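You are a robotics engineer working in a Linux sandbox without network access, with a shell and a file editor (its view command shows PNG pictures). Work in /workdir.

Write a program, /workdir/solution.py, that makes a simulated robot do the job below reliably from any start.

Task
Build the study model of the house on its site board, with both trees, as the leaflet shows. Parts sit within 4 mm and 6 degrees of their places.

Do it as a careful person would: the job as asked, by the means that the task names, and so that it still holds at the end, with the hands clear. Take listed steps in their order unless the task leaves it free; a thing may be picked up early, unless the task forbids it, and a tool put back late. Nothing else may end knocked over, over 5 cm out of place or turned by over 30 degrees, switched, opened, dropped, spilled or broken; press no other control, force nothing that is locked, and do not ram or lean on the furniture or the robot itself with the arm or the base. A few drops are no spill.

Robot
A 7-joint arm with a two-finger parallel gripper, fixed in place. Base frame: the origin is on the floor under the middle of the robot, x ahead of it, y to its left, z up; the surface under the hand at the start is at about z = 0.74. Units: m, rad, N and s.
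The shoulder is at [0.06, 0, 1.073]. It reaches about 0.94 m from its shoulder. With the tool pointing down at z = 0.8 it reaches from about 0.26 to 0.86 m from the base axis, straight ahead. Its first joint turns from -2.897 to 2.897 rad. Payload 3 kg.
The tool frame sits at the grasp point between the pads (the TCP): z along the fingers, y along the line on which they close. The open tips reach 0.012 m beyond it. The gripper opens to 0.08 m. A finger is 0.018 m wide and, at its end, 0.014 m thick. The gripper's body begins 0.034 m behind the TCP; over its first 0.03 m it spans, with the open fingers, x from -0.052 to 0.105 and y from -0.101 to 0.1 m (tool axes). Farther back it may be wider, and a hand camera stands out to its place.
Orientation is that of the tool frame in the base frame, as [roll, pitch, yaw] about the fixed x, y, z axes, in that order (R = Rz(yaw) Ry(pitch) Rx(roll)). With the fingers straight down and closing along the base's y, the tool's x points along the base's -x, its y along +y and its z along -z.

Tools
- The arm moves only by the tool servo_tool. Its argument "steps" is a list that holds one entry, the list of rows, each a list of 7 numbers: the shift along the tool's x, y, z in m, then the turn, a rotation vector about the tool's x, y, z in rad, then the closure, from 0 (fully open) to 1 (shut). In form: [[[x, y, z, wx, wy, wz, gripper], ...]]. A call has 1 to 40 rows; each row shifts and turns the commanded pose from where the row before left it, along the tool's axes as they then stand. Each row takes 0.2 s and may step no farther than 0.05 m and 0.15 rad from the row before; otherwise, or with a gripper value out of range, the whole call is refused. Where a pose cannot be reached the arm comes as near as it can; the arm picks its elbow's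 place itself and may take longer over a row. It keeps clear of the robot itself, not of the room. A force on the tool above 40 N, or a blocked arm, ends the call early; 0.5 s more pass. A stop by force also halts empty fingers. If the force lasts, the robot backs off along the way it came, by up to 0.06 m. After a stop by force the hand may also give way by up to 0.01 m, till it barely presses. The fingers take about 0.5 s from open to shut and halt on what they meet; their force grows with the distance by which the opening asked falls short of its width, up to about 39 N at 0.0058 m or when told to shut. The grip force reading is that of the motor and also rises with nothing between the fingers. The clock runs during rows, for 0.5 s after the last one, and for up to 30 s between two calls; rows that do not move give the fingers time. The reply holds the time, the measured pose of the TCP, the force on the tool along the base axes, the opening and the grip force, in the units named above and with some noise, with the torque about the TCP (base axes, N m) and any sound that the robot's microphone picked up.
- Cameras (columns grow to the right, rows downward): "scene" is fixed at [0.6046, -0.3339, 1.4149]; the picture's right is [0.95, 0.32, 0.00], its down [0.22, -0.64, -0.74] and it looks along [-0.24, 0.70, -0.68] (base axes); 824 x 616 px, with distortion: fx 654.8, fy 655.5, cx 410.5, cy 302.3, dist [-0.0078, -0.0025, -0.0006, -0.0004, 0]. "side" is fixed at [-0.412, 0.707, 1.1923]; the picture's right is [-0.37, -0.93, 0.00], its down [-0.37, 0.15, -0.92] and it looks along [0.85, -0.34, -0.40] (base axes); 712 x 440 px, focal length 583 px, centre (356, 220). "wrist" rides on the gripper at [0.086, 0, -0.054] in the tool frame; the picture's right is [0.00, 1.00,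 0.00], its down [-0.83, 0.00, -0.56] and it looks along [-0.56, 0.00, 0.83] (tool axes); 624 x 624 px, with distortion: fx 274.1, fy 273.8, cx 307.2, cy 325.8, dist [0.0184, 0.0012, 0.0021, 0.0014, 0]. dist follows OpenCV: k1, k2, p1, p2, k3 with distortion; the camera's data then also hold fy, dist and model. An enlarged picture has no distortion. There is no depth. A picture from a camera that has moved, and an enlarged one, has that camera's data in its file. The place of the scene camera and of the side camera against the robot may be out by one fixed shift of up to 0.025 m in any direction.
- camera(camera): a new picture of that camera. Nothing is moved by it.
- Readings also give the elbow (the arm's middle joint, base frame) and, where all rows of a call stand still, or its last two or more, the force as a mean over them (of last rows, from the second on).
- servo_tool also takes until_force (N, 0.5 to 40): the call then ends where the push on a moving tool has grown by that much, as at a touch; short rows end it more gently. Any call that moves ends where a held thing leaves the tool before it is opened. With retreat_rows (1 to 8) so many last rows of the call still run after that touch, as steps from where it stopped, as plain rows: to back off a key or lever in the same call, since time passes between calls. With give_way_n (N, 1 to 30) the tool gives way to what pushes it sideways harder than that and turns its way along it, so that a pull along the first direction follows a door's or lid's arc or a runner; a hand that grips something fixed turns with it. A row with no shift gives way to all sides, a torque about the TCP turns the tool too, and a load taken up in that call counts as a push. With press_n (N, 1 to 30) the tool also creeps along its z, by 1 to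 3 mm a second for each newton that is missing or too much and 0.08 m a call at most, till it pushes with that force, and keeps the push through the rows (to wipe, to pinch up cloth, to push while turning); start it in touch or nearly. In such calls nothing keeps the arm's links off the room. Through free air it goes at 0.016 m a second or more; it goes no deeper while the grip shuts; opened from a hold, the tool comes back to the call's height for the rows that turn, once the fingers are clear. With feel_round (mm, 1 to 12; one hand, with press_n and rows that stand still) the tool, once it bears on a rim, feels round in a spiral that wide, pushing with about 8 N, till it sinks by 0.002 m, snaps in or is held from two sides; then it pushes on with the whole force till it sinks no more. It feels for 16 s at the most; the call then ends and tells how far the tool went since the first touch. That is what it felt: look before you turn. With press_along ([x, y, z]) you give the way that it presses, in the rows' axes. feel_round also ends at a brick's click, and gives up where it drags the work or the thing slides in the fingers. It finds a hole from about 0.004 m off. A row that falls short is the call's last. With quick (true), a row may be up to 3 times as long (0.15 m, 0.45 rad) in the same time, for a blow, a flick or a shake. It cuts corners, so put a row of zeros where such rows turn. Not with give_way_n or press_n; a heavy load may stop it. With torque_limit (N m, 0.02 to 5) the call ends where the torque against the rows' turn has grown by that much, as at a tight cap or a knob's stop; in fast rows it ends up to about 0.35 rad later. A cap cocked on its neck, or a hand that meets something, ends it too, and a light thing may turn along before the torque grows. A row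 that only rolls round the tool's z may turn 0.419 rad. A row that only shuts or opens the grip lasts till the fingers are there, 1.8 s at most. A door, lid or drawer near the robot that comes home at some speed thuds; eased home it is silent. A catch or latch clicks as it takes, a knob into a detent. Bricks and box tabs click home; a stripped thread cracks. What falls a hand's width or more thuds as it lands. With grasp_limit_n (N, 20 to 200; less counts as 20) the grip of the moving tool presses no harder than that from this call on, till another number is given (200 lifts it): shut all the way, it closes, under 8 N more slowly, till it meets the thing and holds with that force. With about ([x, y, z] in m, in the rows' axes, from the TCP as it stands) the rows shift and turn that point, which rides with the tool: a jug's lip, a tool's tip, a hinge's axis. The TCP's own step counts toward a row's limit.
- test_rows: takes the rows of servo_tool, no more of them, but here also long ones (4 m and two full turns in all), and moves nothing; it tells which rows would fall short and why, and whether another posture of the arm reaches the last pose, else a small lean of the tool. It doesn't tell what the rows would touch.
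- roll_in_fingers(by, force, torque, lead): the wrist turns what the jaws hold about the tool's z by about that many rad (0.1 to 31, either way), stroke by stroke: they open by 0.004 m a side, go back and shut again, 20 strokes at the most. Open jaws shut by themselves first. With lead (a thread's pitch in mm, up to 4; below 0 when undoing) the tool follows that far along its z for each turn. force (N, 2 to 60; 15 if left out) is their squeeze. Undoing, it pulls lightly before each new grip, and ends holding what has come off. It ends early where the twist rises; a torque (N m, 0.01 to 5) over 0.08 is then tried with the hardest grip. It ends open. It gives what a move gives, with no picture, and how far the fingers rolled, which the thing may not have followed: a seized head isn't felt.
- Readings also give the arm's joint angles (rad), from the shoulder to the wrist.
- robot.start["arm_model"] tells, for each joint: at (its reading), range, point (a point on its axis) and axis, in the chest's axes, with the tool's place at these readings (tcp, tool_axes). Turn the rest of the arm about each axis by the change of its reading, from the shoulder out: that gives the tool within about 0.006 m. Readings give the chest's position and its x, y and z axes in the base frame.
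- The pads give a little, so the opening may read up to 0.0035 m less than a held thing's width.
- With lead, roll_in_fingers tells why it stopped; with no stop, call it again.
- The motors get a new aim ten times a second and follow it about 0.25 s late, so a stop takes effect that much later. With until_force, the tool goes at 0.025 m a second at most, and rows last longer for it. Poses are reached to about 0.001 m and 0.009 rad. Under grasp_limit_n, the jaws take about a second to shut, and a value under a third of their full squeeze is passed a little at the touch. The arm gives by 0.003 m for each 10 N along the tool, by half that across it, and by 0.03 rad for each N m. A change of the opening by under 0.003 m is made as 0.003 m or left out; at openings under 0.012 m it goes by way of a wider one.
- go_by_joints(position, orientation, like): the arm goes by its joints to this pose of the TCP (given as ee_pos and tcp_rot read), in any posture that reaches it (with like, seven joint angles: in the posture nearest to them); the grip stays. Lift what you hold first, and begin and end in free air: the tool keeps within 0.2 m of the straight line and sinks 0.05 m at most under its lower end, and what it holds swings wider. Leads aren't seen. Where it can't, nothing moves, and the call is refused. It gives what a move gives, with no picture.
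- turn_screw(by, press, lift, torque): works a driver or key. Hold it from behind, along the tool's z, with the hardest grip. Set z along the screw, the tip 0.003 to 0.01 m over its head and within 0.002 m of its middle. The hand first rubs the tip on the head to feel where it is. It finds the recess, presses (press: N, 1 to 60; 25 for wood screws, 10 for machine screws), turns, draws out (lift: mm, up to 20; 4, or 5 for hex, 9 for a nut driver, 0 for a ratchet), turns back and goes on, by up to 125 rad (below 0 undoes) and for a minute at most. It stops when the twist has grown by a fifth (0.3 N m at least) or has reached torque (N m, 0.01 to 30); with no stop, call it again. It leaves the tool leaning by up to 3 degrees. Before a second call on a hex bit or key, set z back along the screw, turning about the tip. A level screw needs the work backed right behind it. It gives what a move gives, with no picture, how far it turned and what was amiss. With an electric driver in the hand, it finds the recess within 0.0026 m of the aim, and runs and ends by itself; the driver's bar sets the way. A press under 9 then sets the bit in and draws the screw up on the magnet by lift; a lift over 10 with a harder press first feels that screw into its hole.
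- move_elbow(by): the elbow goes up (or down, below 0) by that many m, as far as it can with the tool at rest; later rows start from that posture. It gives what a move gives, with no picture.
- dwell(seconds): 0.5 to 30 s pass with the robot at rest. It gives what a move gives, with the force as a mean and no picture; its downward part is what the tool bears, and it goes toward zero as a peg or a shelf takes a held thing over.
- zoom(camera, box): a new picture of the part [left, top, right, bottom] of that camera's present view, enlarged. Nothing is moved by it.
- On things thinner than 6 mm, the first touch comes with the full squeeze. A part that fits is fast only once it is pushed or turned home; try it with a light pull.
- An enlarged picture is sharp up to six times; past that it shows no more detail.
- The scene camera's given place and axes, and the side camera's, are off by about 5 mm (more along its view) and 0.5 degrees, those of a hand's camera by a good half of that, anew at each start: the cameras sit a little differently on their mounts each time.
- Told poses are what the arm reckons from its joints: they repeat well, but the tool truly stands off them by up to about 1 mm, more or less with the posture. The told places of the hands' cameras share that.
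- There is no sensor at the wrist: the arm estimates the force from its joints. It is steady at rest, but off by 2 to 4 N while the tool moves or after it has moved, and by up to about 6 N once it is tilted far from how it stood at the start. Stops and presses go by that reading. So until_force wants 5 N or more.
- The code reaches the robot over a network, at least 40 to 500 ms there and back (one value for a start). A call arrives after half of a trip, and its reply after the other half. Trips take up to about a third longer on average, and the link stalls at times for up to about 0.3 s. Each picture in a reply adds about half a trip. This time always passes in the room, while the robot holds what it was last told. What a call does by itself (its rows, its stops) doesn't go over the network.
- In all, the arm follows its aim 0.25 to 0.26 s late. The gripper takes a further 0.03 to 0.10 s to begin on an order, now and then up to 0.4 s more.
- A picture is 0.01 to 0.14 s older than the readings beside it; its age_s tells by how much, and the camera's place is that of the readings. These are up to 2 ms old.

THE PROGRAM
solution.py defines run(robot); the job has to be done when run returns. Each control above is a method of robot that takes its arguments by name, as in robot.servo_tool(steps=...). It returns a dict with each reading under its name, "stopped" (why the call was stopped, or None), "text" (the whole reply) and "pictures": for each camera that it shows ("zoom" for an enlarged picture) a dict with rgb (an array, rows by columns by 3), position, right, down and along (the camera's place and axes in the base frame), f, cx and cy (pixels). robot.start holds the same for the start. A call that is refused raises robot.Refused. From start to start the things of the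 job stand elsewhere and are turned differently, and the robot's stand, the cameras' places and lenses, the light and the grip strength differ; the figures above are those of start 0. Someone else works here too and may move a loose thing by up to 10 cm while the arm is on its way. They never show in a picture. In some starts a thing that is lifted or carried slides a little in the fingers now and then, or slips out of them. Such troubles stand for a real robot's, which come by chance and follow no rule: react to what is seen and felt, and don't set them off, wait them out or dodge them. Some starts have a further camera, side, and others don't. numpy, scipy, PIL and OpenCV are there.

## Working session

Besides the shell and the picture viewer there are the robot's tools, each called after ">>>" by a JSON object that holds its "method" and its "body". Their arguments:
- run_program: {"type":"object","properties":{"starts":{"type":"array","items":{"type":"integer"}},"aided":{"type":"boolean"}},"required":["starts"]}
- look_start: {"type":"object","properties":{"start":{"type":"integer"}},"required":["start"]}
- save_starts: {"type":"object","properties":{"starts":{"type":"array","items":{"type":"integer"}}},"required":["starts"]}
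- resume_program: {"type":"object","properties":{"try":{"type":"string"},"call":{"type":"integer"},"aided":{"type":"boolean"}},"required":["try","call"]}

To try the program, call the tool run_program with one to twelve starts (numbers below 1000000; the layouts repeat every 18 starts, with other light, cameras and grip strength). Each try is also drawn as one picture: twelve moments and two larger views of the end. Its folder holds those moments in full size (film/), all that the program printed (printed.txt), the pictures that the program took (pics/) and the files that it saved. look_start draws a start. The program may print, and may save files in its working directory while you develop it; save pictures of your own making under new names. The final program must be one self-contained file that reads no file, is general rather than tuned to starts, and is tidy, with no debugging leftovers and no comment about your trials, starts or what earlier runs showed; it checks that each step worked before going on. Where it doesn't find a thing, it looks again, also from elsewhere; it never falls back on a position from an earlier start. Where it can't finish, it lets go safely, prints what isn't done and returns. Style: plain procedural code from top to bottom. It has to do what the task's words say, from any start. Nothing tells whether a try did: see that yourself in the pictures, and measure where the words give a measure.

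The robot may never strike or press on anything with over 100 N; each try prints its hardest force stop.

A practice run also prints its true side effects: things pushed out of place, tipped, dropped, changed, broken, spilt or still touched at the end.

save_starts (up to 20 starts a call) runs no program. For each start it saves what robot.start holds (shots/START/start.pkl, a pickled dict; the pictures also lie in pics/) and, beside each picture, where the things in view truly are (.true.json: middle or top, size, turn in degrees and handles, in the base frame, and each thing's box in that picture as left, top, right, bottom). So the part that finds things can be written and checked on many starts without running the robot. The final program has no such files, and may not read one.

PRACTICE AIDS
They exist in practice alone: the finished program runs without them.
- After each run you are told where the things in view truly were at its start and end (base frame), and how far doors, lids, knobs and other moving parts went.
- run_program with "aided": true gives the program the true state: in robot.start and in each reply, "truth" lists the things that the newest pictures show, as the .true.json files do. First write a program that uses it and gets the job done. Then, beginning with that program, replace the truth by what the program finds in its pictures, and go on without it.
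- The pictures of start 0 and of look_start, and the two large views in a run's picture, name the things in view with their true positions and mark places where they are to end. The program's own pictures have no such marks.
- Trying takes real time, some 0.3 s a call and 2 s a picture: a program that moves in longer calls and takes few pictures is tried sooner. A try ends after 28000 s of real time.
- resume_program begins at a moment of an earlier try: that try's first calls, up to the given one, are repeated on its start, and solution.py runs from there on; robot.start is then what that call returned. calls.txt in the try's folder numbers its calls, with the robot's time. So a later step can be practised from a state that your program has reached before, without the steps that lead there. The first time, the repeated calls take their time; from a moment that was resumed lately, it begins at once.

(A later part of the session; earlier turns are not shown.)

```bash
cd /workdir && cat src/d_fit.py src/e_arm.py
```

```text
# ---------------------------------------------------------------- fitting shapes to pictures
#
# A link is a pose with an uncertainty. The pose of a thing or a camera is the product of a chain of links.
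# A thing is {"kind", "chain"}; a view is a picture with the chain of its camera.

def link(T, sigma=(0, 0, 0, 0, 0, 0)):
    return {"T": T.copy(), "prior": T.copy(), "sigma": np.array(sigma, float)}


def where(item):
    T = np.eye(4)
    for one in item["chain"]:
        T = T @ one["T"]
    return T


def project(view, points):
    local = apply(inv(where(view)), points)
    depth = np.maximum(local[..., 2], 1e-4)
    return local[..., :2] / depth[..., None] * view["f"] + view["centre"], depth


def in_picture(view, pixels, border=2):
    height, width = view["size"]
    return np.all((pixels > border) & (pixels < [width - 1 - border, height - 1 - border]), axis=-1)


def sample(image, pixels):
    pixels = np.clip(pixels, -9999, 9999).astype(np.float32)
    return cv2.remap(image, pixels[..., 0], pixels[..., 1], cv2.INTER_LINEAR, borderMode=cv2.BORDER_REPLICATE)


def ray_spans(boxes, start, rays):
    """Where each ray enters and leaves each box, as fractions of its length."""
    rays = np.where(np.abs(rays) < 1e-9, 1e-9, rays)
    a = (boxes[:, 0] - start) / rays[:, None]
    b = (boxes[:, 1] - start) / rays[:, None]
    return np.minimum(a, b).max(2), np.maximum(a, b).min(2)


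def hidden(eye, points, solids):
    """Tells which points are hidden from the eye by the solids, a list of (shape, pose, margin)."""
    covered = np.zeros(len(points), bool)
    for shape, T, margin in solids:
        start = apply(inv(T), eye)
        rays = (points - eye) @ T[:3, :3]
        length = norm(rays, axis=1)
        part = np.clip(rays @ (shape["middle"] - start) / length ** 2, 0, 1)
        near = norm(start + part[:, None] * rays - shape["middle"], axis=1) < shape["radius"] + abs(margin)
        if not near.any():
            continue
        rays, length = rays[near], length[near]
        boxes = list(shape["boxes"])
        for x, y, radius, low, high in shape["rods"]:
            half = radius * (0.9 if margin > 0 else 0.68)
            boxes.append(np.array([[x - half, y - half, low], [x + half, y + half, high]]))
        enter, leave = ray_spans(np.array(boxes) + [[-margin], [margin]], start, rays)
        leave = np.minimum(leave, 1 - (0.3 * MM + 2 * max(margin, 0)) / length[:, None])
        hit = (enter < leave) & (enter > 0)
        if len(shape["cuts"]) and margin <= 0:
            cut_enter, cut_leave = ray_spans(shape["cuts"] + [[margin], [-margin]], start, rays)
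            hit &= ~((cut_enter[:, None] <= enter[..., None]) & (cut_leave[:, None] >= leave[..., None])).any(2)
        hit = hit.any(1)
        for height, radius in shape["balls"]:
            part = np.clip(rays @ (height * UP - start) / length ** 2, 0, 1)
            hit |= norm((start + part[:, None] * rays - height * UP) / OVAL, axis=1) < radius + margin
        covered[near] |= hit
    return covered


def solids_for(view, thing, others):
    """All that may hide a part of the thing in this view: itself, the other things and the robot."""
    solids = [(SHAPES[thing["kind"]], where(thing), -0.1 * MM)]
    solids += [(SHAPES[other["kind"]], where(other), 0.4 * MM) for other in others if other is not thing]
    return solids + view["robot"]


def outline(view, thing, others):
    """The samples of a thing's edges that the view shows, with their pixels and outward normals there."""
    shape, T, camera = SHAPES[thing["kind"]], where(thing), where(view)
    eye = apply(inv(T), camera[:3, 3])
    rows = shape["edges"]
    for height, radius in shape["balls"]:
        towards = (eye - height * UP) / OVAL
        sine = radius / norm(towards)
        side = unit(np.cross(towards, [0.6, 0.8, 0.01]))
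        axes = np.array([side, np.cross(unit(towards), side), unit(towards)])
        out = (ring(48) * np.sqrt(1 - sine ** 2) + sine * UP) @ axes
        rim = edge_rows(out * radius * OVAL + height * UP, np.cross(axes[2], out) * OVAL, axes[2], out - axes[2],
                        0, "leaf", True)
        rows = np.vstack([rows, rim])
    sight = unit(eye - rows[:, :3])
    first, second = (sight * rows[:, 6:9]).sum(1), (sight * rows[:, 9:12]).sum(1)
    crease = (first > 0) & (second > 0)
    keep = ((first > 0) | (second > 0)) & ~(crease & (rows[:, 14] > 0))
    share = np.where(crease, 0.5, (first > 0) == (first + second > 0))[:, None]
    local = rows[:, :3] - rows[:, 12:13] * (share * rows[:, 6:9] + (1 - share) * rows[:, 9:12])
    points = apply(T, local)
    pixels, depth = project(view, points)
    keep &= in_picture(view, pixels, 3)
    keep[keep] = ~hidden(camera[:3, 3], apply(T, rows[keep, :3]), solids_for(view, thing, others))
    rows, points, pixels, scale = rows[keep], points[keep], pixels[keep], view["f"] / depth[keep]
    along = project(view, points + 0.1 * MM * rows[:, 3:6] @ T[:3, :3].T)[0] - pixels
    outward = project(view, points + 0.1 * MM * (rows[:, 6:9] + rows[:, 9:12]) @ T[:3, :3].T)[0] - pixels
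    normal = unit(along)[:, ::-1] * [1, -1]
    normal *= np.where((normal * outward).sum(1) < 0, -1, 1)[:, None]
    return {"local": local[keep], "pixels": pixels, "normal": normal, "along": along * 10, "scale": scale,
            "crease": crease[keep], "vague": crease[keep] * rows[:, 12], "colour": rows[:, 13].astype(int),
            "edge": np.unique(rows[:, 15], return_inverse=True)[1]}


def find_edges(view, line, reach):
    """Looks across each edge sample for steps in colour. Adds the best few offsets and their strengths."""
    span = np.maximum(reach * line["scale"], 2.5)
    stride = max(0.5, span.max() / 40)
    count = int(span.max() / stride) + 5
    offsets = np.arange(-count, count + 1) * stride
    across = line["pixels"][:, None] + offsets[:, None] * line["normal"][:, None]
    profile = sum(sample(view["image"], across + k * line["along"][:, None]) for k in np.linspace(-0.8, 0.8, 7)) / 7
    profile = cv2.GaussianBlur(profile, (7, 1), 1.2)
    slope = norm(profile[:, 2:] - profile[:, :-2], axis=2) * max(1.0, 1.3 / stride)
    before, middle, after = slope[:, :-2], slope[:, 1:-1], slope[:, 2:]
    places = offsets[2:-2] + 0.5 * stride * (after - before) / np.maximum(2 * middle - before - after, 1e-6)
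    strength = np.where((middle > before) & (middle >= after) & (np.abs(places) < span[:, None]), middle, 0)
    strength = np.maximum(strength - 0.004, 0)
    quality = strength / (strength + 0.015) * np.sqrt(strength / (strength.max(1, keepdims=True) + 1e-9))
    best = np.arange(len(places))[:, None], np.argsort(-quality, axis=1)[:, :4]
    inner = profile[best[0], np.maximum(best[1] + 2 - max(2, int(2 / stride)), 0)]
    own = np.maximum(likeness(view, inner, line["colour"][:, None]), line["crease"][:, None])
    line.update(offsets=places[best], strength=strength[best], quality=quality[best] * (0.25 + 0.75 * own))
    return line


def edge_equations(view, thing, line, free, width):
    """The weighted linear equations that pull the thing's outline onto the edges found in one view.

    Light and blur shift an edge as a whole, so its samples share one error besides their own.
    """
    camera = where(view)
    points = apply(where(thing), line["local"])
    pixels, depth = project(view, points)
    misses = line["offsets"] - ((pixels - line["pixels"]) * line["normal"]).sum(1)[:, None]
    tolerance = np.hypot(0.5, (width + line["vague"]) * line["scale"])[:, None]
    weights = line["quality"] / (1 + (misses / tolerance) ** 2) ** 2
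    chosen = (np.arange(len(points)), weights.argmax(1))
    sigma = np.hypot(0.8, (0.15 * MM + width + 0.5 * line["vague"]) * line["scale"])
    weight = np.sqrt(weights[chosen] * np.minimum(norm(line["along"], axis=1) / (MM * line["scale"]), 1)) / sigma
    pull = np.c_[line["normal"] * view["f"], -((pixels - view["centre"]) * line["normal"]).sum(1)]
    pull = pull / depth[:, None] @ camera[:3, :3].T
    jacobian = np.zeros((len(points), 6 * len(free)))
    for sign, chain in ((1, thing["chain"]), (-1, view["chain"])):
        frame = np.eye(4)
        for one in chain:
            frame = frame @ one["T"]
            for number in (k for k, other in enumerate(free) if other is one):
                moment = np.cross(points - frame[:3, 3], pull)
                jacobian[:, 6 * number:6 * number + 6] += sign * np.c_[pull @ frame[:3, :3], moment @ frame[:3, :3]]
    rows = np.c_[jacobian, misses[chosen]] * weight[:, None]
    members = (line["edge"] == np.arange(line["edge"].max() + 1)[:, None]) * weight
    total = (members @ weight)[line["edge"]] + 1e-12
    shared = np.hypot(0.2, (0.1 * MM + 0.3 * line["vague"]) * line["scale"])
    rows -= ((1 - 1 / np.sqrt(1 + shared ** 2 * total)) * weight / total)[:, None] * (members @ rows)[line["edge"]]
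    return rows[:, :-1], rows[:, -1]


def fit(views, things, free, others, reaches):
    """Moves the free links until the things' outlines lie on the views' edges. Returns their covariance."""
    stiffness = np.concatenate([1 / np.maximum(one["sigma"], 1e-7) ** 2 for one in free])
    for reach in reaches:
        lines = [(view, thing, outline(view, thing, others)) for view in views for thing in things]
        lines = [(view, thing, find_edges(view, line, reach * MM)) for view, thing, line in lines if len(line["local"])]
        for width in (0.6, 0.4, 0.25, 0.15, 0.15):
            matrix = np.diag(stiffness)
            vector = stiffness * np.concatenate([to_six(inv(one["T"]) @ one["prior"]) for one in free])
            for view, thing, line in lines:
                jacobian, misses = edge_equations(view, thing, line, free, width * reach * MM)
                matrix += jacobian.T @ jacobian
                vector += jacobian.T @ misses
            for one, step in zip(free, np.linalg.solve(matrix, vector).reshape(-1, 6)):
                one["T"] = one["T"] @ from_six(step)
    return inv(matrix)



# ---------------------------------------------------------------- moving the arm

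def solid(boxes):
    """A bare shape, good for hiding things and for keeping clear of them."""
    boxes = np.reshape(boxes, (-1, 2, 3))
    low, high = boxes[:, 0].min(0), boxes[:, 1].max(0)
    corners = np.array([corner for box in boxes for corner in itertools.product(*box.T)])
    return {"boxes": boxes, "cuts": (), "rods": (), "balls": (), "corners": corners,
            "bounds": np.array([low, high]), "middle": (low + high) / 2, "radius": norm(high - low) / 2}


@functools.lru_cache(maxsize=None)
def hand_shape(opening):
    """The gripper's body, the box and the camera on it, the wrist and both fingers, in the tool frame."""
    half = opening / 2 / MM
    boxes = [(-18, -104, -41, 18, 104, -34), (-34, -104, -112, 34, 104, -40), (-54, -25, -103, -30, 25, -48),
             (30, -22, -132, 113, 22, -35), (-60, -102, -330, 60, 60, -110)]
    for width, thickness, low, high in ((9, 14, -8, 12), (10, 18, -15, -8), (11, 22, -22, -15), (11, 28, -34, -22)):
        boxes += [(-width, half, low, width, half + thickness, high), (-width, -half - thickness, low, width, -half, high)]
    return solid(np.array(boxes) * MM)


def robot_solids(job):
    """The hand and the arm as they stand, as far as they may hide things."""
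    joints = [job["shoulder"] - 0.35 * UP, job["shoulder"], np.array(job["reading"]["elbow"]),
              apply(job["hand"], -0.21 * UP)]
    solids = [(hand_shape(round(job["reading"]["opening"], 3)), job["hand"], 1 * MM)]
    for start, end in zip(joints, joints[1:]):
        along = unit(end - start)
        side = unit(np.cross(along, [0.01, 0.02, 1.0]))
        limb = solid([-0.085, -0.085, -0.05, 0.085, 0.085, norm(end - start)])
        solids.append((limb, pose(np.c_[side, np.cross(along, side), along], start), 1 * MM))
    return solids


def let_go(job):
    """Ends the record that a part is held. It counts as not found, last seen where the hand had it."""
    part, job["held"] = job["held"], None
    part["found"] = False
    set_pose(part, where(part))


def take_reading(job, reply, free_air=True):
    """Takes in a reply. Rows count from the commanded pose, which is never told: a filter keeps track of it."""
    hand = pose(Rotation.from_euler("xyz", reply["tcp_rot"]).as_matrix(), reply["ee_pos"])
    job.update(reading=reply, hand=hand, hand_link=link(hand, HAND_SIGMA))
    scatter = np.diag([0.4 * MM] * 3 + [0.003] * 3) ** 2
    miss = np.r_[hand[:3, 3] - job["aim"][:3, 3], rotvec(hand @ inv(job["aim"]))]
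    if reply["stopped"] or (free_air and (norm(miss[:3]) > 4 * MM or norm(miss[3:]) > 0.03)):
        job.update(aim=hand, aim_doubt=4 * scatter)
    elif free_air:
        gain = job["aim_doubt"] @ inv(job["aim_doubt"] + scatter)
        step = gain @ miss
        job["aim"] = pose(turn(*step[3:])[:3, :3] @ job["aim"][:3, :3], job["aim"][:3, 3] + step[:3])
        job["aim_doubt"] = job["aim_doubt"] - gain @ job["aim_doubt"] + 0.002 * scatter
    if reply["stopped"]: note(job, "STOP", reply["stopped"], reply["ee_pos"], reply["contact_force"], reply["opening"])  #dbg
    part = job["held"]
    if part:
        part["chain"][0] = job["hand_link"]
        if abs(reply["opening"] - part["width"] + 1 * MM) > 4.5 * MM:
            let_go(job)
        require(part["found"], f"the {part['kind']} slipped out of the fingers")
    require(not reply["stopped"], f"the arm was stopped ({reply['stopped']})")


def rows_through(job, poses, stride=None):
    """The rows that lead through the poses; with a stride, they are cut short enough to be run."""
    rows, last = [], job["aim"]
    for T in poses:
        step = to_six(inv(last) @ T)
        count = 1 + int(max(norm(step[:3]) / stride, norm(step[3:]) / 0.145)) if stride else 1
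        between = [from_six(step * k / count) for k in range(count + 1)]
        rows += [to_six(inv(a) @ b).tolist() + [job["closure"]] for a, b in zip(between, between[1:])]
        last = T
    return rows


def move(job, poses, stride=0.048, free_air=True, **options):
    """Moves the tool through the poses."""
    rows = rows_through(job, poses, stride)
    lever = np.eye(6)
    lever[:3, 3:] = np.cross(poses[-1][:3, 3] - job["aim"][:3, 3], np.eye(3))
    for first in range(0, len(rows), 40):
        reply = job["robot"].servo_tool(steps=[rows[first:first + 40]], **options)
        if reply["stopped"]:
            break
    job.update(aim=poses[-1], aim_doubt=lever @ job["aim_doubt"] @ lever.T)
    take_reading(job, reply, free_air)
    require(not free_air or norm(job["hand"][:3, 3] - poses[-1][:3, 3]) < 5 * MM, "the arm fell short")


def set_fingers(job, *openings):
    """Takes the fingers through the openings."""
    rows = [[0.0] * 6 + [float(np.clip(1 - opening / WIDEST, 0, 1))] for opening in openings]
    job["closure"] = rows[-1][6]
    take_reading(job, job["robot"].servo_tool(steps=[rows]), free_air=False)


def in_reach(job, poses):
    try:
        reply = job["robot"].test_rows(steps=[rows_through(job, poses)])
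    except job["robot"].Refused:
        note(job, "test refused")  #dbg
        return False
    if reply.get("would fall short"): note(job, "short:", len(poses), reply["would fall short"][:200])  #dbg
    return not reply.get("would fall short")


def to_polar(job, T):
    """A tool pose as bearing and distance from the shoulder, height, the wrist's roll and the tool's lean."""
    offset = T[..., :2, 3] - job["shoulder"][:2]
    bearing = np.arctan2(offset[..., 1], offset[..., 0])
    heading = np.arctan2(-T[..., 1, 0] - T[..., 0, 1], T[..., 1, 1] - T[..., 0, 0])
    roll = wrap(bearing - heading - job["rolls"].mean()) + job["rolls"].mean()
    lean = np.arccos(np.clip(-T[..., 2, 2], -1, 1)) / np.maximum(np.hypot(T[..., 2, 0], T[..., 2, 1]), 1e-6)
    return np.stack([bearing, norm(offset, axis=-1), T[..., 2, 3], roll, -lean * T[..., 2, 1], lean * T[..., 2, 0]], -1)


def from_polar(job, bearing, distance, height, roll, lean_x=0.0, lean_y=0.0):
    return (shift(*job["shoulder"][:2]) @ turn(z=bearing) @ shift(distance, 0, height)
            @ turn(z=-roll) @ turn(y=PI) @ turn(lean_x, lean_y))


def obstacles(job, without=()):
    """Points on all that the hand must not meet."""
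    clouds = [apply(where(thing), SHAPES[thing["kind"]]["points"]) for thing in job["things"]
              if thing["chain"] and not any(thing is other for other in without)]
    clouds += [camera["T"][:3, 3] + 0.05 * ring(8) + z * UP for camera in job["fixed"].values() for z in (-0.04, 0.04)]
    return np.vstack(clouds)


def gap(points, shape, T, most=0.03):
    """The room between the points and a bare shape, up to the given most."""
    local = apply(inv(T), points)
    for axis in (2, 0, 1):
        local = local[np.abs(local[:, axis] - shape["middle"][axis]) < np.ptp(shape["bounds"][:, axis]) / 2 + most]
    for low, high in shape["boxes"]:
        beyond = np.maximum(np.maximum(low - local, local - high), 0)
        most = min(most, np.sqrt(np.einsum("ij,ij->i", beyond, beyond).min(initial=1)))
    return most


def route(job, start, goal, points=None, bodies=()):
    """The way up, round the shoulder at the lowest clear height, and down. Bodies are (shape, pose in the hand)."""
    a, b = to_polar(job, start), to_polar(job, goal)
    length = norm(start[:2, 3] - goal[:2, 3])
    share = np.linspace(0, 1, 4 + 3 * int(max(length / 0.09, norm(a[3:] - b[3:]) / 0.56)))
    way = a + share[:, None] * (b - a)
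    pull = np.clip(np.minimum(share, 1 - share) * length / 0.2, 0, 1)
    way[:, 1] += pull * (np.clip(way[:, 1], 0.36, 0.6) - way[:, 1])
    way[:, 2] = max(a[2], b[2])
    for place in way:
        while place[2] < job["table"] + 0.4 and any(
                gap(points, shape, from_polar(job, *place) @ T, 0.02) < 0.019 for shape, T in bodies):
            way[:, 2] += 0.01
    across = [from_polar(job, *place) for place in way[::3]]
    return across[:1] + across + across[-1:] + [goal]


def moving_bodies(job):
    bodies = [(hand_shape(WIDEST), np.eye(4))]
    if job["held"]:
        bodies.append((solid(SHAPES[job["held"]["kind"]]["bounds"]), inv(job["hand"]) @ where(job["held"])))
    return bodies + [(hand_shape(0.03), np.eye(4)), (hand_shape(0.0), np.eye(4))]


def travel(job, goal):
    """Takes the hand to a pose in free air. Tells whether the arm can go that way."""
    way = route(job, job["aim"], goal, obstacles(job, [job["held"]]), moving_bodies(job))
    if not in_reach(job, way):
        return False
    move(job, way)
    return True


def raised(job, tool):
    """The tool pose straight above this one in which the hand and what it holds clear the loose parts."""
    lowest = min(apply(tool @ T, shape["corners"])[:, 2].min() for shape, T in moving_bodies(job))
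    return shift(z=max(job["table"] + 0.1 - lowest, 0.04)) @ tool


def rise(job):
    """Takes the hand straight up, clear of what stands near it."""
    goal = raised(job, shift(z=job["table"] - job["aim"][2, 3]) @ job["aim"])
    goal[2, 3] = max(goal[2, 3], job["aim"][2, 3])
    points = obstacles(job, [job["held"]])
    while goal[2, 3] < job["table"] + 0.25 and any(
            gap(points, shape, goal @ T) < 0.02 for shape, T in moving_bodies(job)):
        goal[2, 3] += 0.01
    if goal[2, 3] > job["aim"][2, 3] + 2 * MM:
        move(job, [goal], 0.02)


def stand_back(job):
    """Takes the empty hand high over the near side of the table, with the elbow straight above the arm."""
    bearing = to_polar(job, where(job["board"]))[0]
    home = from_polar(job, bearing, 0.42, job["table"] + 0.3, -0.6)
    travel(job, home)
    angles = list(job["reading"]["joint angles"])
    angles[0], angles[2], angles[4], angles[6] = bearing, 0.0, 0.0, -0.6
    orientation = Rotation.from_matrix(home[:3, :3]).as_euler("xyz")
    reply = job["robot"].go_by_joints(position=home[:3, 3].tolist(), orientation=orientation.tolist(), like=angles)
    note(job, "HOME", np.array(job["reading"]["joint angles"]), np.array(reply["joint angles"]))  #dbg
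    job.update(aim=home, aim_doubt=np.eye(6))
    take_reading(job, reply)


def wound_up(job):
    """Tells whether the elbow has drifted to one side."""
    sideways = wrap(to_polar(job, job["hand"])[0] - to_polar(job, where(job["board"]))[0])
    return abs(job["reading"]["joint angles"][2]) > 0.55 + 0.5 * abs(sideways)
```

```bash
cd /workdir && cat src/f_see.py
```

```text
# ---------------------------------------------------------------- taking pictures

def told_camera(picture):
    axes = np.c_[picture["right"], picture["down"], picture["along"]]
    return pose(Rotation.from_matrix(axes).as_matrix(), picture["position"])


def bare_view(job, name, picture):
    chain = [job["hand_link"], job["mount"]] if name == "wrist" else [job["fixed"][name]]
    return {"name": name, "chain": chain, "f": picture["f"], "centre": np.array([picture["cx"], picture["cy"]]) - 0.5,
            "size": picture["rgb"].shape[:2], "robot": robot_solids(job)}


def look(job, name, points=None):
    """A list with a new view of that camera, enlarged round the points; it is empty if they are out of sight."""
    whole = bare_view(job, name, job["robot"].start["pictures"][name])
    size = np.array(whole["size"][::-1])
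    box = np.r_[0, 0, size]
    if points is not None:
        pixels = project(whole, points)[0]
        pixels = pixels[in_picture(whole, pixels)]
        if not len(pixels):
            return []
        extent = size * np.clip(((np.ptp(pixels, axis=0) + 24) / size).max(), 1 / 6, 1)
        corner = np.clip((pixels.min(0) + pixels.max(0) - extent) / 2, 0, size - extent)
        box = np.r_[corner, corner + extent]
    reply = job["robot"].zoom(camera=name, box=[int(edge) for edge in box])
    picture = reply["pictures"]["zoom"]
    if name == "wrist":
        told = told_camera(picture) @ inv(job["told_mount"])
        told[:3, 3] = (told[:3, 3] + job["hand"][:3, 3]) / 2
        job["hand"] = told
        job["hand_link"].update(link(told, HAND_SIGMA))
    view = bare_view(job, name, picture)
    if name != "wrist":
        view["chain"].append(link(np.eye(4), (0.3 * MM, 0.3 * MM, 0, 0.0005, 0.0005, 0.0005)))
    view["image"] = picture["rgb"].astype(np.float32) / 255
    if points is None:
        job["casts"][name] = colour_cast(view["image"])
    view["cast"] = job["casts"][name]
    job["count"] = view["number"] = job.get("count", 0) + 1; job["truth"] = reply.get("truth")  #dbg
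    return [view]


def view_links(views):
    """For each view, the link that takes up the error in its camera's place."""
    return [view["chain"][view["name"] != "wrist"] for view in views]


def around(thing, margin):
    """The corners of the thing's bounds, grown by the margin."""
    return apply(where(thing), solid(SHAPES[thing["kind"]]["bounds"] + [[-margin], [margin]])["corners"])


# ---------------------------------------------------------------- finding things

def hues(rgb):
    return np.log(rgb + np.float32(0.03)) @ TO_HUES


def colour_cast(image):
    """The colour that the board would have in this picture, judged by the green table."""
    colours = hues(image[::4, ::4]).reshape(-1, 3)
    green = colours[(colours[:, 0] < -0.09) & (colours[:, 1] < -0.04)]
    return np.median(green, axis=0) - COLOURS["table"][:3] if len(green) > 500 else np.array([0.13, -0.24, -0.45])


def likeness(view, rgb, colour):
    """How well colours in a view match a colour of the kit, from 0 to 1. Burnt-out channels may be any brighter."""
    model = np.array(list(COLOURS.values()), np.float32)[colour]
    wanted = model[..., :3] + np.float32(view["cast"])
    miss = np.log(rgb + np.float32(0.03)) - wanted @ inv(TO_HUES)
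    burnt = rgb > BURNT
    shade = np.maximum(np.maximum(miss[..., :1], miss[..., 1:2]), miss[..., 2:])
    shade = np.where(burnt[..., :1] & burnt[..., 1:2] & burnt[..., 2:], np.maximum(shade, 0), shade)
    miss = np.where(burnt, shade, miss) @ TO_HUES / model[..., 3:]
    return 1 / (1 + (np.einsum("...i,...i", miss, miss) / 6) ** 3)


def known(job):
    return [thing for thing in job["things"] if thing["found"]]


def burnt_out(view, pixels):
    """Tells at which pixels the picture is plain white."""
    return sample(view["image"], pixels[None])[0].min(1) > BURNT if len(pixels) else np.zeros(0, bool)


def colour_match(views, thing, others):
    """How well the colours on the thing's visible faces match the kit's, from 0 to 1.

    The fixed cameras see more glare and shade, so they count less; what is burnt out hardly counts.
    """
    skin, T, matches, weights = SHAPES[thing["kind"]]["skin"], where(thing), [0.7], [1.0]
    points = apply(T, skin[:, :3])
    for view in views:
        eye, pixels = where(view)[:3, 3], project(view, points)[0]
        keep = ((unit(eye - points) * (skin[:, 3:6] @ T[:3, :3].T)).sum(1) > 0.25) & in_picture(view, pixels)
        keep[keep] = ~hidden(eye, points[keep], solids_for(view, thing, others))
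        matches += list(likeness(view, sample(view["image"], pixels[None])[0][keep], skin[keep, 6].astype(int)))
        weights += list(np.where(burnt_out(view, pixels[keep]), 0.2, 3 if view["name"] == "wrist" else 1))
    return min(1.0, np.average(matches, weights=weights) / 0.7)


def agreement(views, thing, others):
    """How well the views' edges bear out the thing's pose, from 0 to 1, and what share of its edges they show."""
    edges = [np.array([[0, 0.3]])]
    for view in views:
        line = outline(view, thing, others)
        if len(line["local"]):
            find_edges(view, line, 1.5 * MM)
            tolerance = np.hypot(1.0, 0.5 * MM * line["scale"])[:, None]
            needed = np.maximum(0.03, line["strength"].max(1, keepdims=True) / 2.5)
            hits = (np.minimum(line["strength"] / needed, 1) ** 2 / (1 + (line["offsets"] / tolerance) ** 4)).max(1)
            blank = burnt_out(view, line["pixels"]) & (hits < 0.8)
            weights = np.maximum(np.bincount(line["edge"])[line["edge"]], 4) ** -0.5
            edges.append(np.c_[hits, weights][(line["vague"] == 0) & ~blank])
    hits, weights = np.vstack(edges).T
    return float(np.average(hits, weights=weights)), max(map(len, edges)) / len(SHAPES[thing["kind"]]["edges"])


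def silhouette(view, lumps):
    """A mask of the pixels that convex lumps of points cover."""
    mask = np.zeros(view["size"], np.uint8)
    for lump in lumps:
        pixels, depth = project(view, lump)
        if depth.min() > 1 * MM:
            cv2.fillConvexPoly(mask, cv2.convexHull(np.clip(pixels, -9999, 9999).round().astype(np.int32)), 1)
    return cv2.dilate(mask, np.ones((3, 3), np.uint8)) > 0


def strange_edges(job, view):
    """For each pixel, how near it is to sharp edges that belong to no known thing, from 0 to 1."""
    def slope(blur):
        smooth = cv2.GaussianBlur(view["image"], (0, 0), blur)
        return np.hypot(*(norm(cv2.Sobel(smooth, -1, k, 1 - k), axis=2) for k in (0, 1)))

    camera = where(view)
    millimetre = MM * view["f"] * abs(camera[2, 2]) / (camera[2, 3] - job["table"])
    fine, coarse = (slope(factor * max(0.7, 0.6 * millimetre)) for factor in (1, 2.5))
    edges = np.clip((fine - 1.2 * coarse) / (2 * np.quantile(fine, 0.3) + 0.004) - 0.8, 0, 1)
    for thing in known(job):
        line = outline(view, thing, known(job))
        for pixel, scale in zip(line["pixels"].round().astype(int).tolist(), line["scale"]):
            cv2.circle(edges, pixel, round(1.5 + 2 * MM * scale), 0, -1)
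    return np.minimum(6 * cv2.GaussianBlur(edges, (0, 0), 4 * millimetre), 1)


def backdrop(job, view):
    """For each pixel: how far the known things account for it, and the height below which they may hide a thing."""
    accounted, heights = np.zeros((2, *view["size"]), np.float32)
    for thing in known(job):
        for colour, lumps in SHAPES[thing["kind"]]["lumps"].items():
            mask = silhouette(view, [apply(where(thing), lump) for lump in lumps])
            match = likeness(view, view["image"][mask], list(COLOURS).index(colour))
            accounted[mask] = np.maximum(accounted[mask], match)
            heights[mask] = np.maximum(heights[mask], (match > 0.5) * around(thing, 0)[:, 2].max())
    if "covered" not in view:
        rows, columns = np.mgrid[2:view["size"][0]:4, 2:view["size"][1]:4]
        rays = np.c_[(np.c_[columns.ravel(), rows.ravel()] - view["centre"]) / view["f"], np.ones(rows.size)]
        robot = hidden(where(view)[:3, 3], apply(where(view), 2 * rays), view["robot"]).reshape(rows.shape)
        view["covered"] = cv2.resize(robot.astype(np.float32), view["size"][::-1]) > 0.3
        view["strange"] = strange_edges(job, view)
        view["table"] = likeness(view, view["image"], TABLE)
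    return accounted * (1 - view["strange"]), heights + np.float32(9) * view["covered"]


def probes(shape, step):
    """Points just inside and just outside of a shape, with their colours and their weights in a search."""
    edges = shape["edges"][shape["edges"][:, 12] > 0]
    round_skin = shape["skin"][np.abs(shape["skin"][:, 3:6]).max(1) < 0.99]
    outer = np.vstack([np.c_[edges[:, :3] + step * (edges[:, 6:9] + edges[:, 9:12]), edges[:, 13]],
                       np.c_[round_skin[:, :3] + 1.4 * step * round_skin[:, 3:6], round_skin[:, 6]]])
    outer = outer[~inside(shape, outer[:, :3], step / 2)]
    inner = np.c_[shape["skin"][:, :3] - 1.5 * MM * shape["skin"][:, 3:6], shape["skin"][:, 6]]
    shares = {colour: np.sqrt(np.mean(inner[:, 3] == colour)) for colour in np.unique(inner[:, 3])}
    rows = []
    for colour, share in shares.items():
        for points, sign in ((inner, 1), (outer, -1)):
            chosen = np.random.default_rng(0).permutation(points[points[:, 3] == colour])[:int(110 * share) + 4]
            rows += [np.r_[row, sign * share / sum(shares.values()) / len(chosen)] for row in chosen]
    return np.array(rows)


def evidence(view, accounted, heights, colour):
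    """For each pixel: how much it speaks for the colour, how much it has to say, and above which height."""
    own = likeness(view, view["image"], colour) * (1 - accounted)
    weight = np.minimum(own + view["table"] + 0.25 + 0.5 * accounted, 1)
    return np.dstack([cv2.blur(np.dstack([weight * own, weight]), (3, 3)), heights])


def top_grid(job, cell):
    """The corner of a grid over the table, and a mask of its cells that lie on the top."""
    corner = job["top"].min(0) - 0.1
    mask = np.zeros(((job["top"].max(0) + 0.1 - corner) / cell).astype(int), np.uint8)
    return corner, cv2.fillConvexPoly(mask, ((job["top"] - corner) / cell)[:, ::-1].astype(np.int32), 1)


def level_map(views, evidences, corner, cell, size, height):
    """How far the views agree on a colour in each cell of a level grid."""
    plane = np.array([[0, cell, corner[0]], [cell, 0, corner[1]], [0, 0, height], [0, 0, 1]])
    total = np.zeros((*size, 2), np.float32)
    for view, image in zip(views, evidences):
        lens = np.array([[view["f"], 0, view["centre"][0]], [0, view["f"], view["centre"][1]], [0, 0, 1]])
        votes = cv2.warpPerspective(image, lens @ inv(where(view))[:3] @ plane, size[::-1],
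                                    flags=cv2.WARP_INVERSE_MAP | cv2.INTER_LINEAR)
        total += votes[..., :2] * (votes[..., 2:] < height)
    return ((total[..., 0] + 0.1) / (total[..., 1] + 0.3)) ** 2


def find_top(job, views):
    """Learns the outline of the table's top."""
    cell = 5 * MM
    corner, mask = top_grid(job, cell)
    evidences = [evidence(view, *backdrop(job, view), TABLE) for view in views]
    green = level_map(views, evidences, corner, cell, mask.shape, job["table"]) > 0.5
    green = cv2.morphologyEx(green.astype(np.uint8), cv2.MORPH_OPEN, np.ones((7, 7), np.uint8))
    if green.sum() * cell ** 2 > 0.2:
        job["top"] = cv2.convexHull(np.argwhere(green).astype(np.int32))[:, 0] * cell + corner


def search(job, kind, views, stances, count):
    """The likeliest poses of a thing, by where the views agree on its colours.

    A stance is a pose over the table and the angle by which that may be turned about the vertical.
    """
    shape = SHAPES[kind]
    cell = float(np.clip(np.median(np.ptp(shape["bounds"], axis=0)) / 22, 3.5 * MM, 10 * MM))
    corner, top = top_grid(job, cell)
    rows = probes(shape, 1.3 * cell)
    colours = rows[:, 3].astype(int)
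    evidences = {colour: [evidence(view, *backdrop(job, view), colour) for view in views] for colour in set(colours)}

    @functools.lru_cache(maxsize=None)
    def layer(colour, level):
        return level_map(views, evidences[colour], corner, cell, top.shape, job["table"] + level * cell)

    results = []
    for rest, sweep in stances:
        centre = apply(rest, shape["centre"])
        rest = shift(-centre[0], -centre[1]) @ rest
        points = apply(rest, rows[:, :3]) / cell
        stack = [layer(colour, round(level)).ravel() for colour, level in zip(colours, points[:, 2])]
        presence = np.max([layer(colour, round(centre[2] / cell)) for colour in evidences], axis=0)
        seeds = np.flatnonzero(cv2.dilate(presence, np.ones((7, 7), np.uint8)) * top > 0.3)
        places = np.c_[np.unravel_index(seeds, top.shape)] * cell + corner
        for yaw in spaced(0, sweep, 1.3 / norm(points[:, :2], axis=1).max()) if len(seeds) else ():
            offsets = apply(turn(z=yaw), points)[:, :2].round().astype(int) @ [top.shape[1], 1]
            score = sum(weight * one.take(seeds + offset, mode="clip")
                        for one, offset, weight in zip(stack, offsets, rows[:, 4].tolist()))
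            for _ in range(3):
                best = score.argmax()
                results.append((score[best], shift(*places[best], job["table"]) @ turn(z=yaw) @ rest))
                score[np.abs(places - places[best]).max(1) < 0.03] = -1
    return best_few(kind, results, count, 4 * cell)


def search_freely(job, kind, views, middle, radius):
    """The likeliest poses of a thing that may lie any way round near a place: a swarm of guesses climbs the evidence."""
    shape, cell, random = SHAPES[kind], 3 * MM, np.random.default_rng(0)
    corner, size = np.r_[middle[:2] - radius, job["table"] - 2 * cell], (int(2 * radius / cell),) * 2
    rows = probes(shape, 1.5 * cell)
    colours, layers = np.unique(rows[:, 3].astype(int), return_inverse=True)
    grid = []
    for colour in colours:
        evidences = [evidence(view, *backdrop(job, view), colour) for view in views]
        grid.append(np.dstack([level_map(views, evidences, corner, cell, size, corner[2] + k * cell) * (k > 1)
                               for k in range(60)]))
    grid = np.array(grid)
    chances = grid.max(0).astype(float).ravel() ** 4
    places = np.c_[np.unravel_index(random.choice(len(chances), 1500, p=chances / chances.sum()), grid.shape[1:])] * 1.0
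    turns, scores = Rotation.random(1500, 0).as_matrix(), np.full(1500, -1.0)
    for spread in np.geomspace(0.5, 0.03, 90):
        new_turns = Rotation.from_rotvec(random.normal(0, spread, (1500, 3))).as_matrix() @ turns
        new_places = places + random.normal(0, 0.5 * spread * shape["radius"] / cell, (1500, 3))
        cells = (new_turns @ (rows[:, :3] - shape["centre"]).T / cell + new_places[..., None]).round().astype(int)
        new_scores = grid.take(np.ravel_multi_index((layers, *cells.transpose(1, 0, 2)), grid.shape, "clip")) @ rows[:, 4]
        better = new_scores > scores
        turns[better], places[better], scores[better] = new_turns[better], new_places[better], new_scores[better]
    poses = [pose(R, corner + place * cell) @ shift(*-shape["centre"]) for R, place in zip(turns, places)]
    return best_few(kind, zip(scores, poses), 8, 3 * cell)


def best_few(kind, results, count, distance):
    """Of pairs of a score and a pose, the best poses that lie well apart."""
    chosen = []
    for score, T in sorted(results, key=lambda result: -result[0]):
        if score > 0.08 and len(chosen) < count and all(apart(kind, T, other) > distance for other in chosen):
            chosen.append(T)
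            SCORES.append(round(float(score), 2))  #dbg
    return chosen


def twins(kind, T):
    """The poses in which a thing looks just as it does in this one."""
    count = SHAPES[kind]["symmetry"]
    return [T @ turn(z=2 * PI * k / count) for k in range(count)]


def apart(kind, T, other):
    """How far a thing's corners lie from each other in two poses, at the most."""
    corners = solid(SHAPES[kind]["bounds"])["corners"]
    return min(norm(apply(twin, corners) - apply(other, corners), axis=1).max() for twin in twins(kind, T))
```

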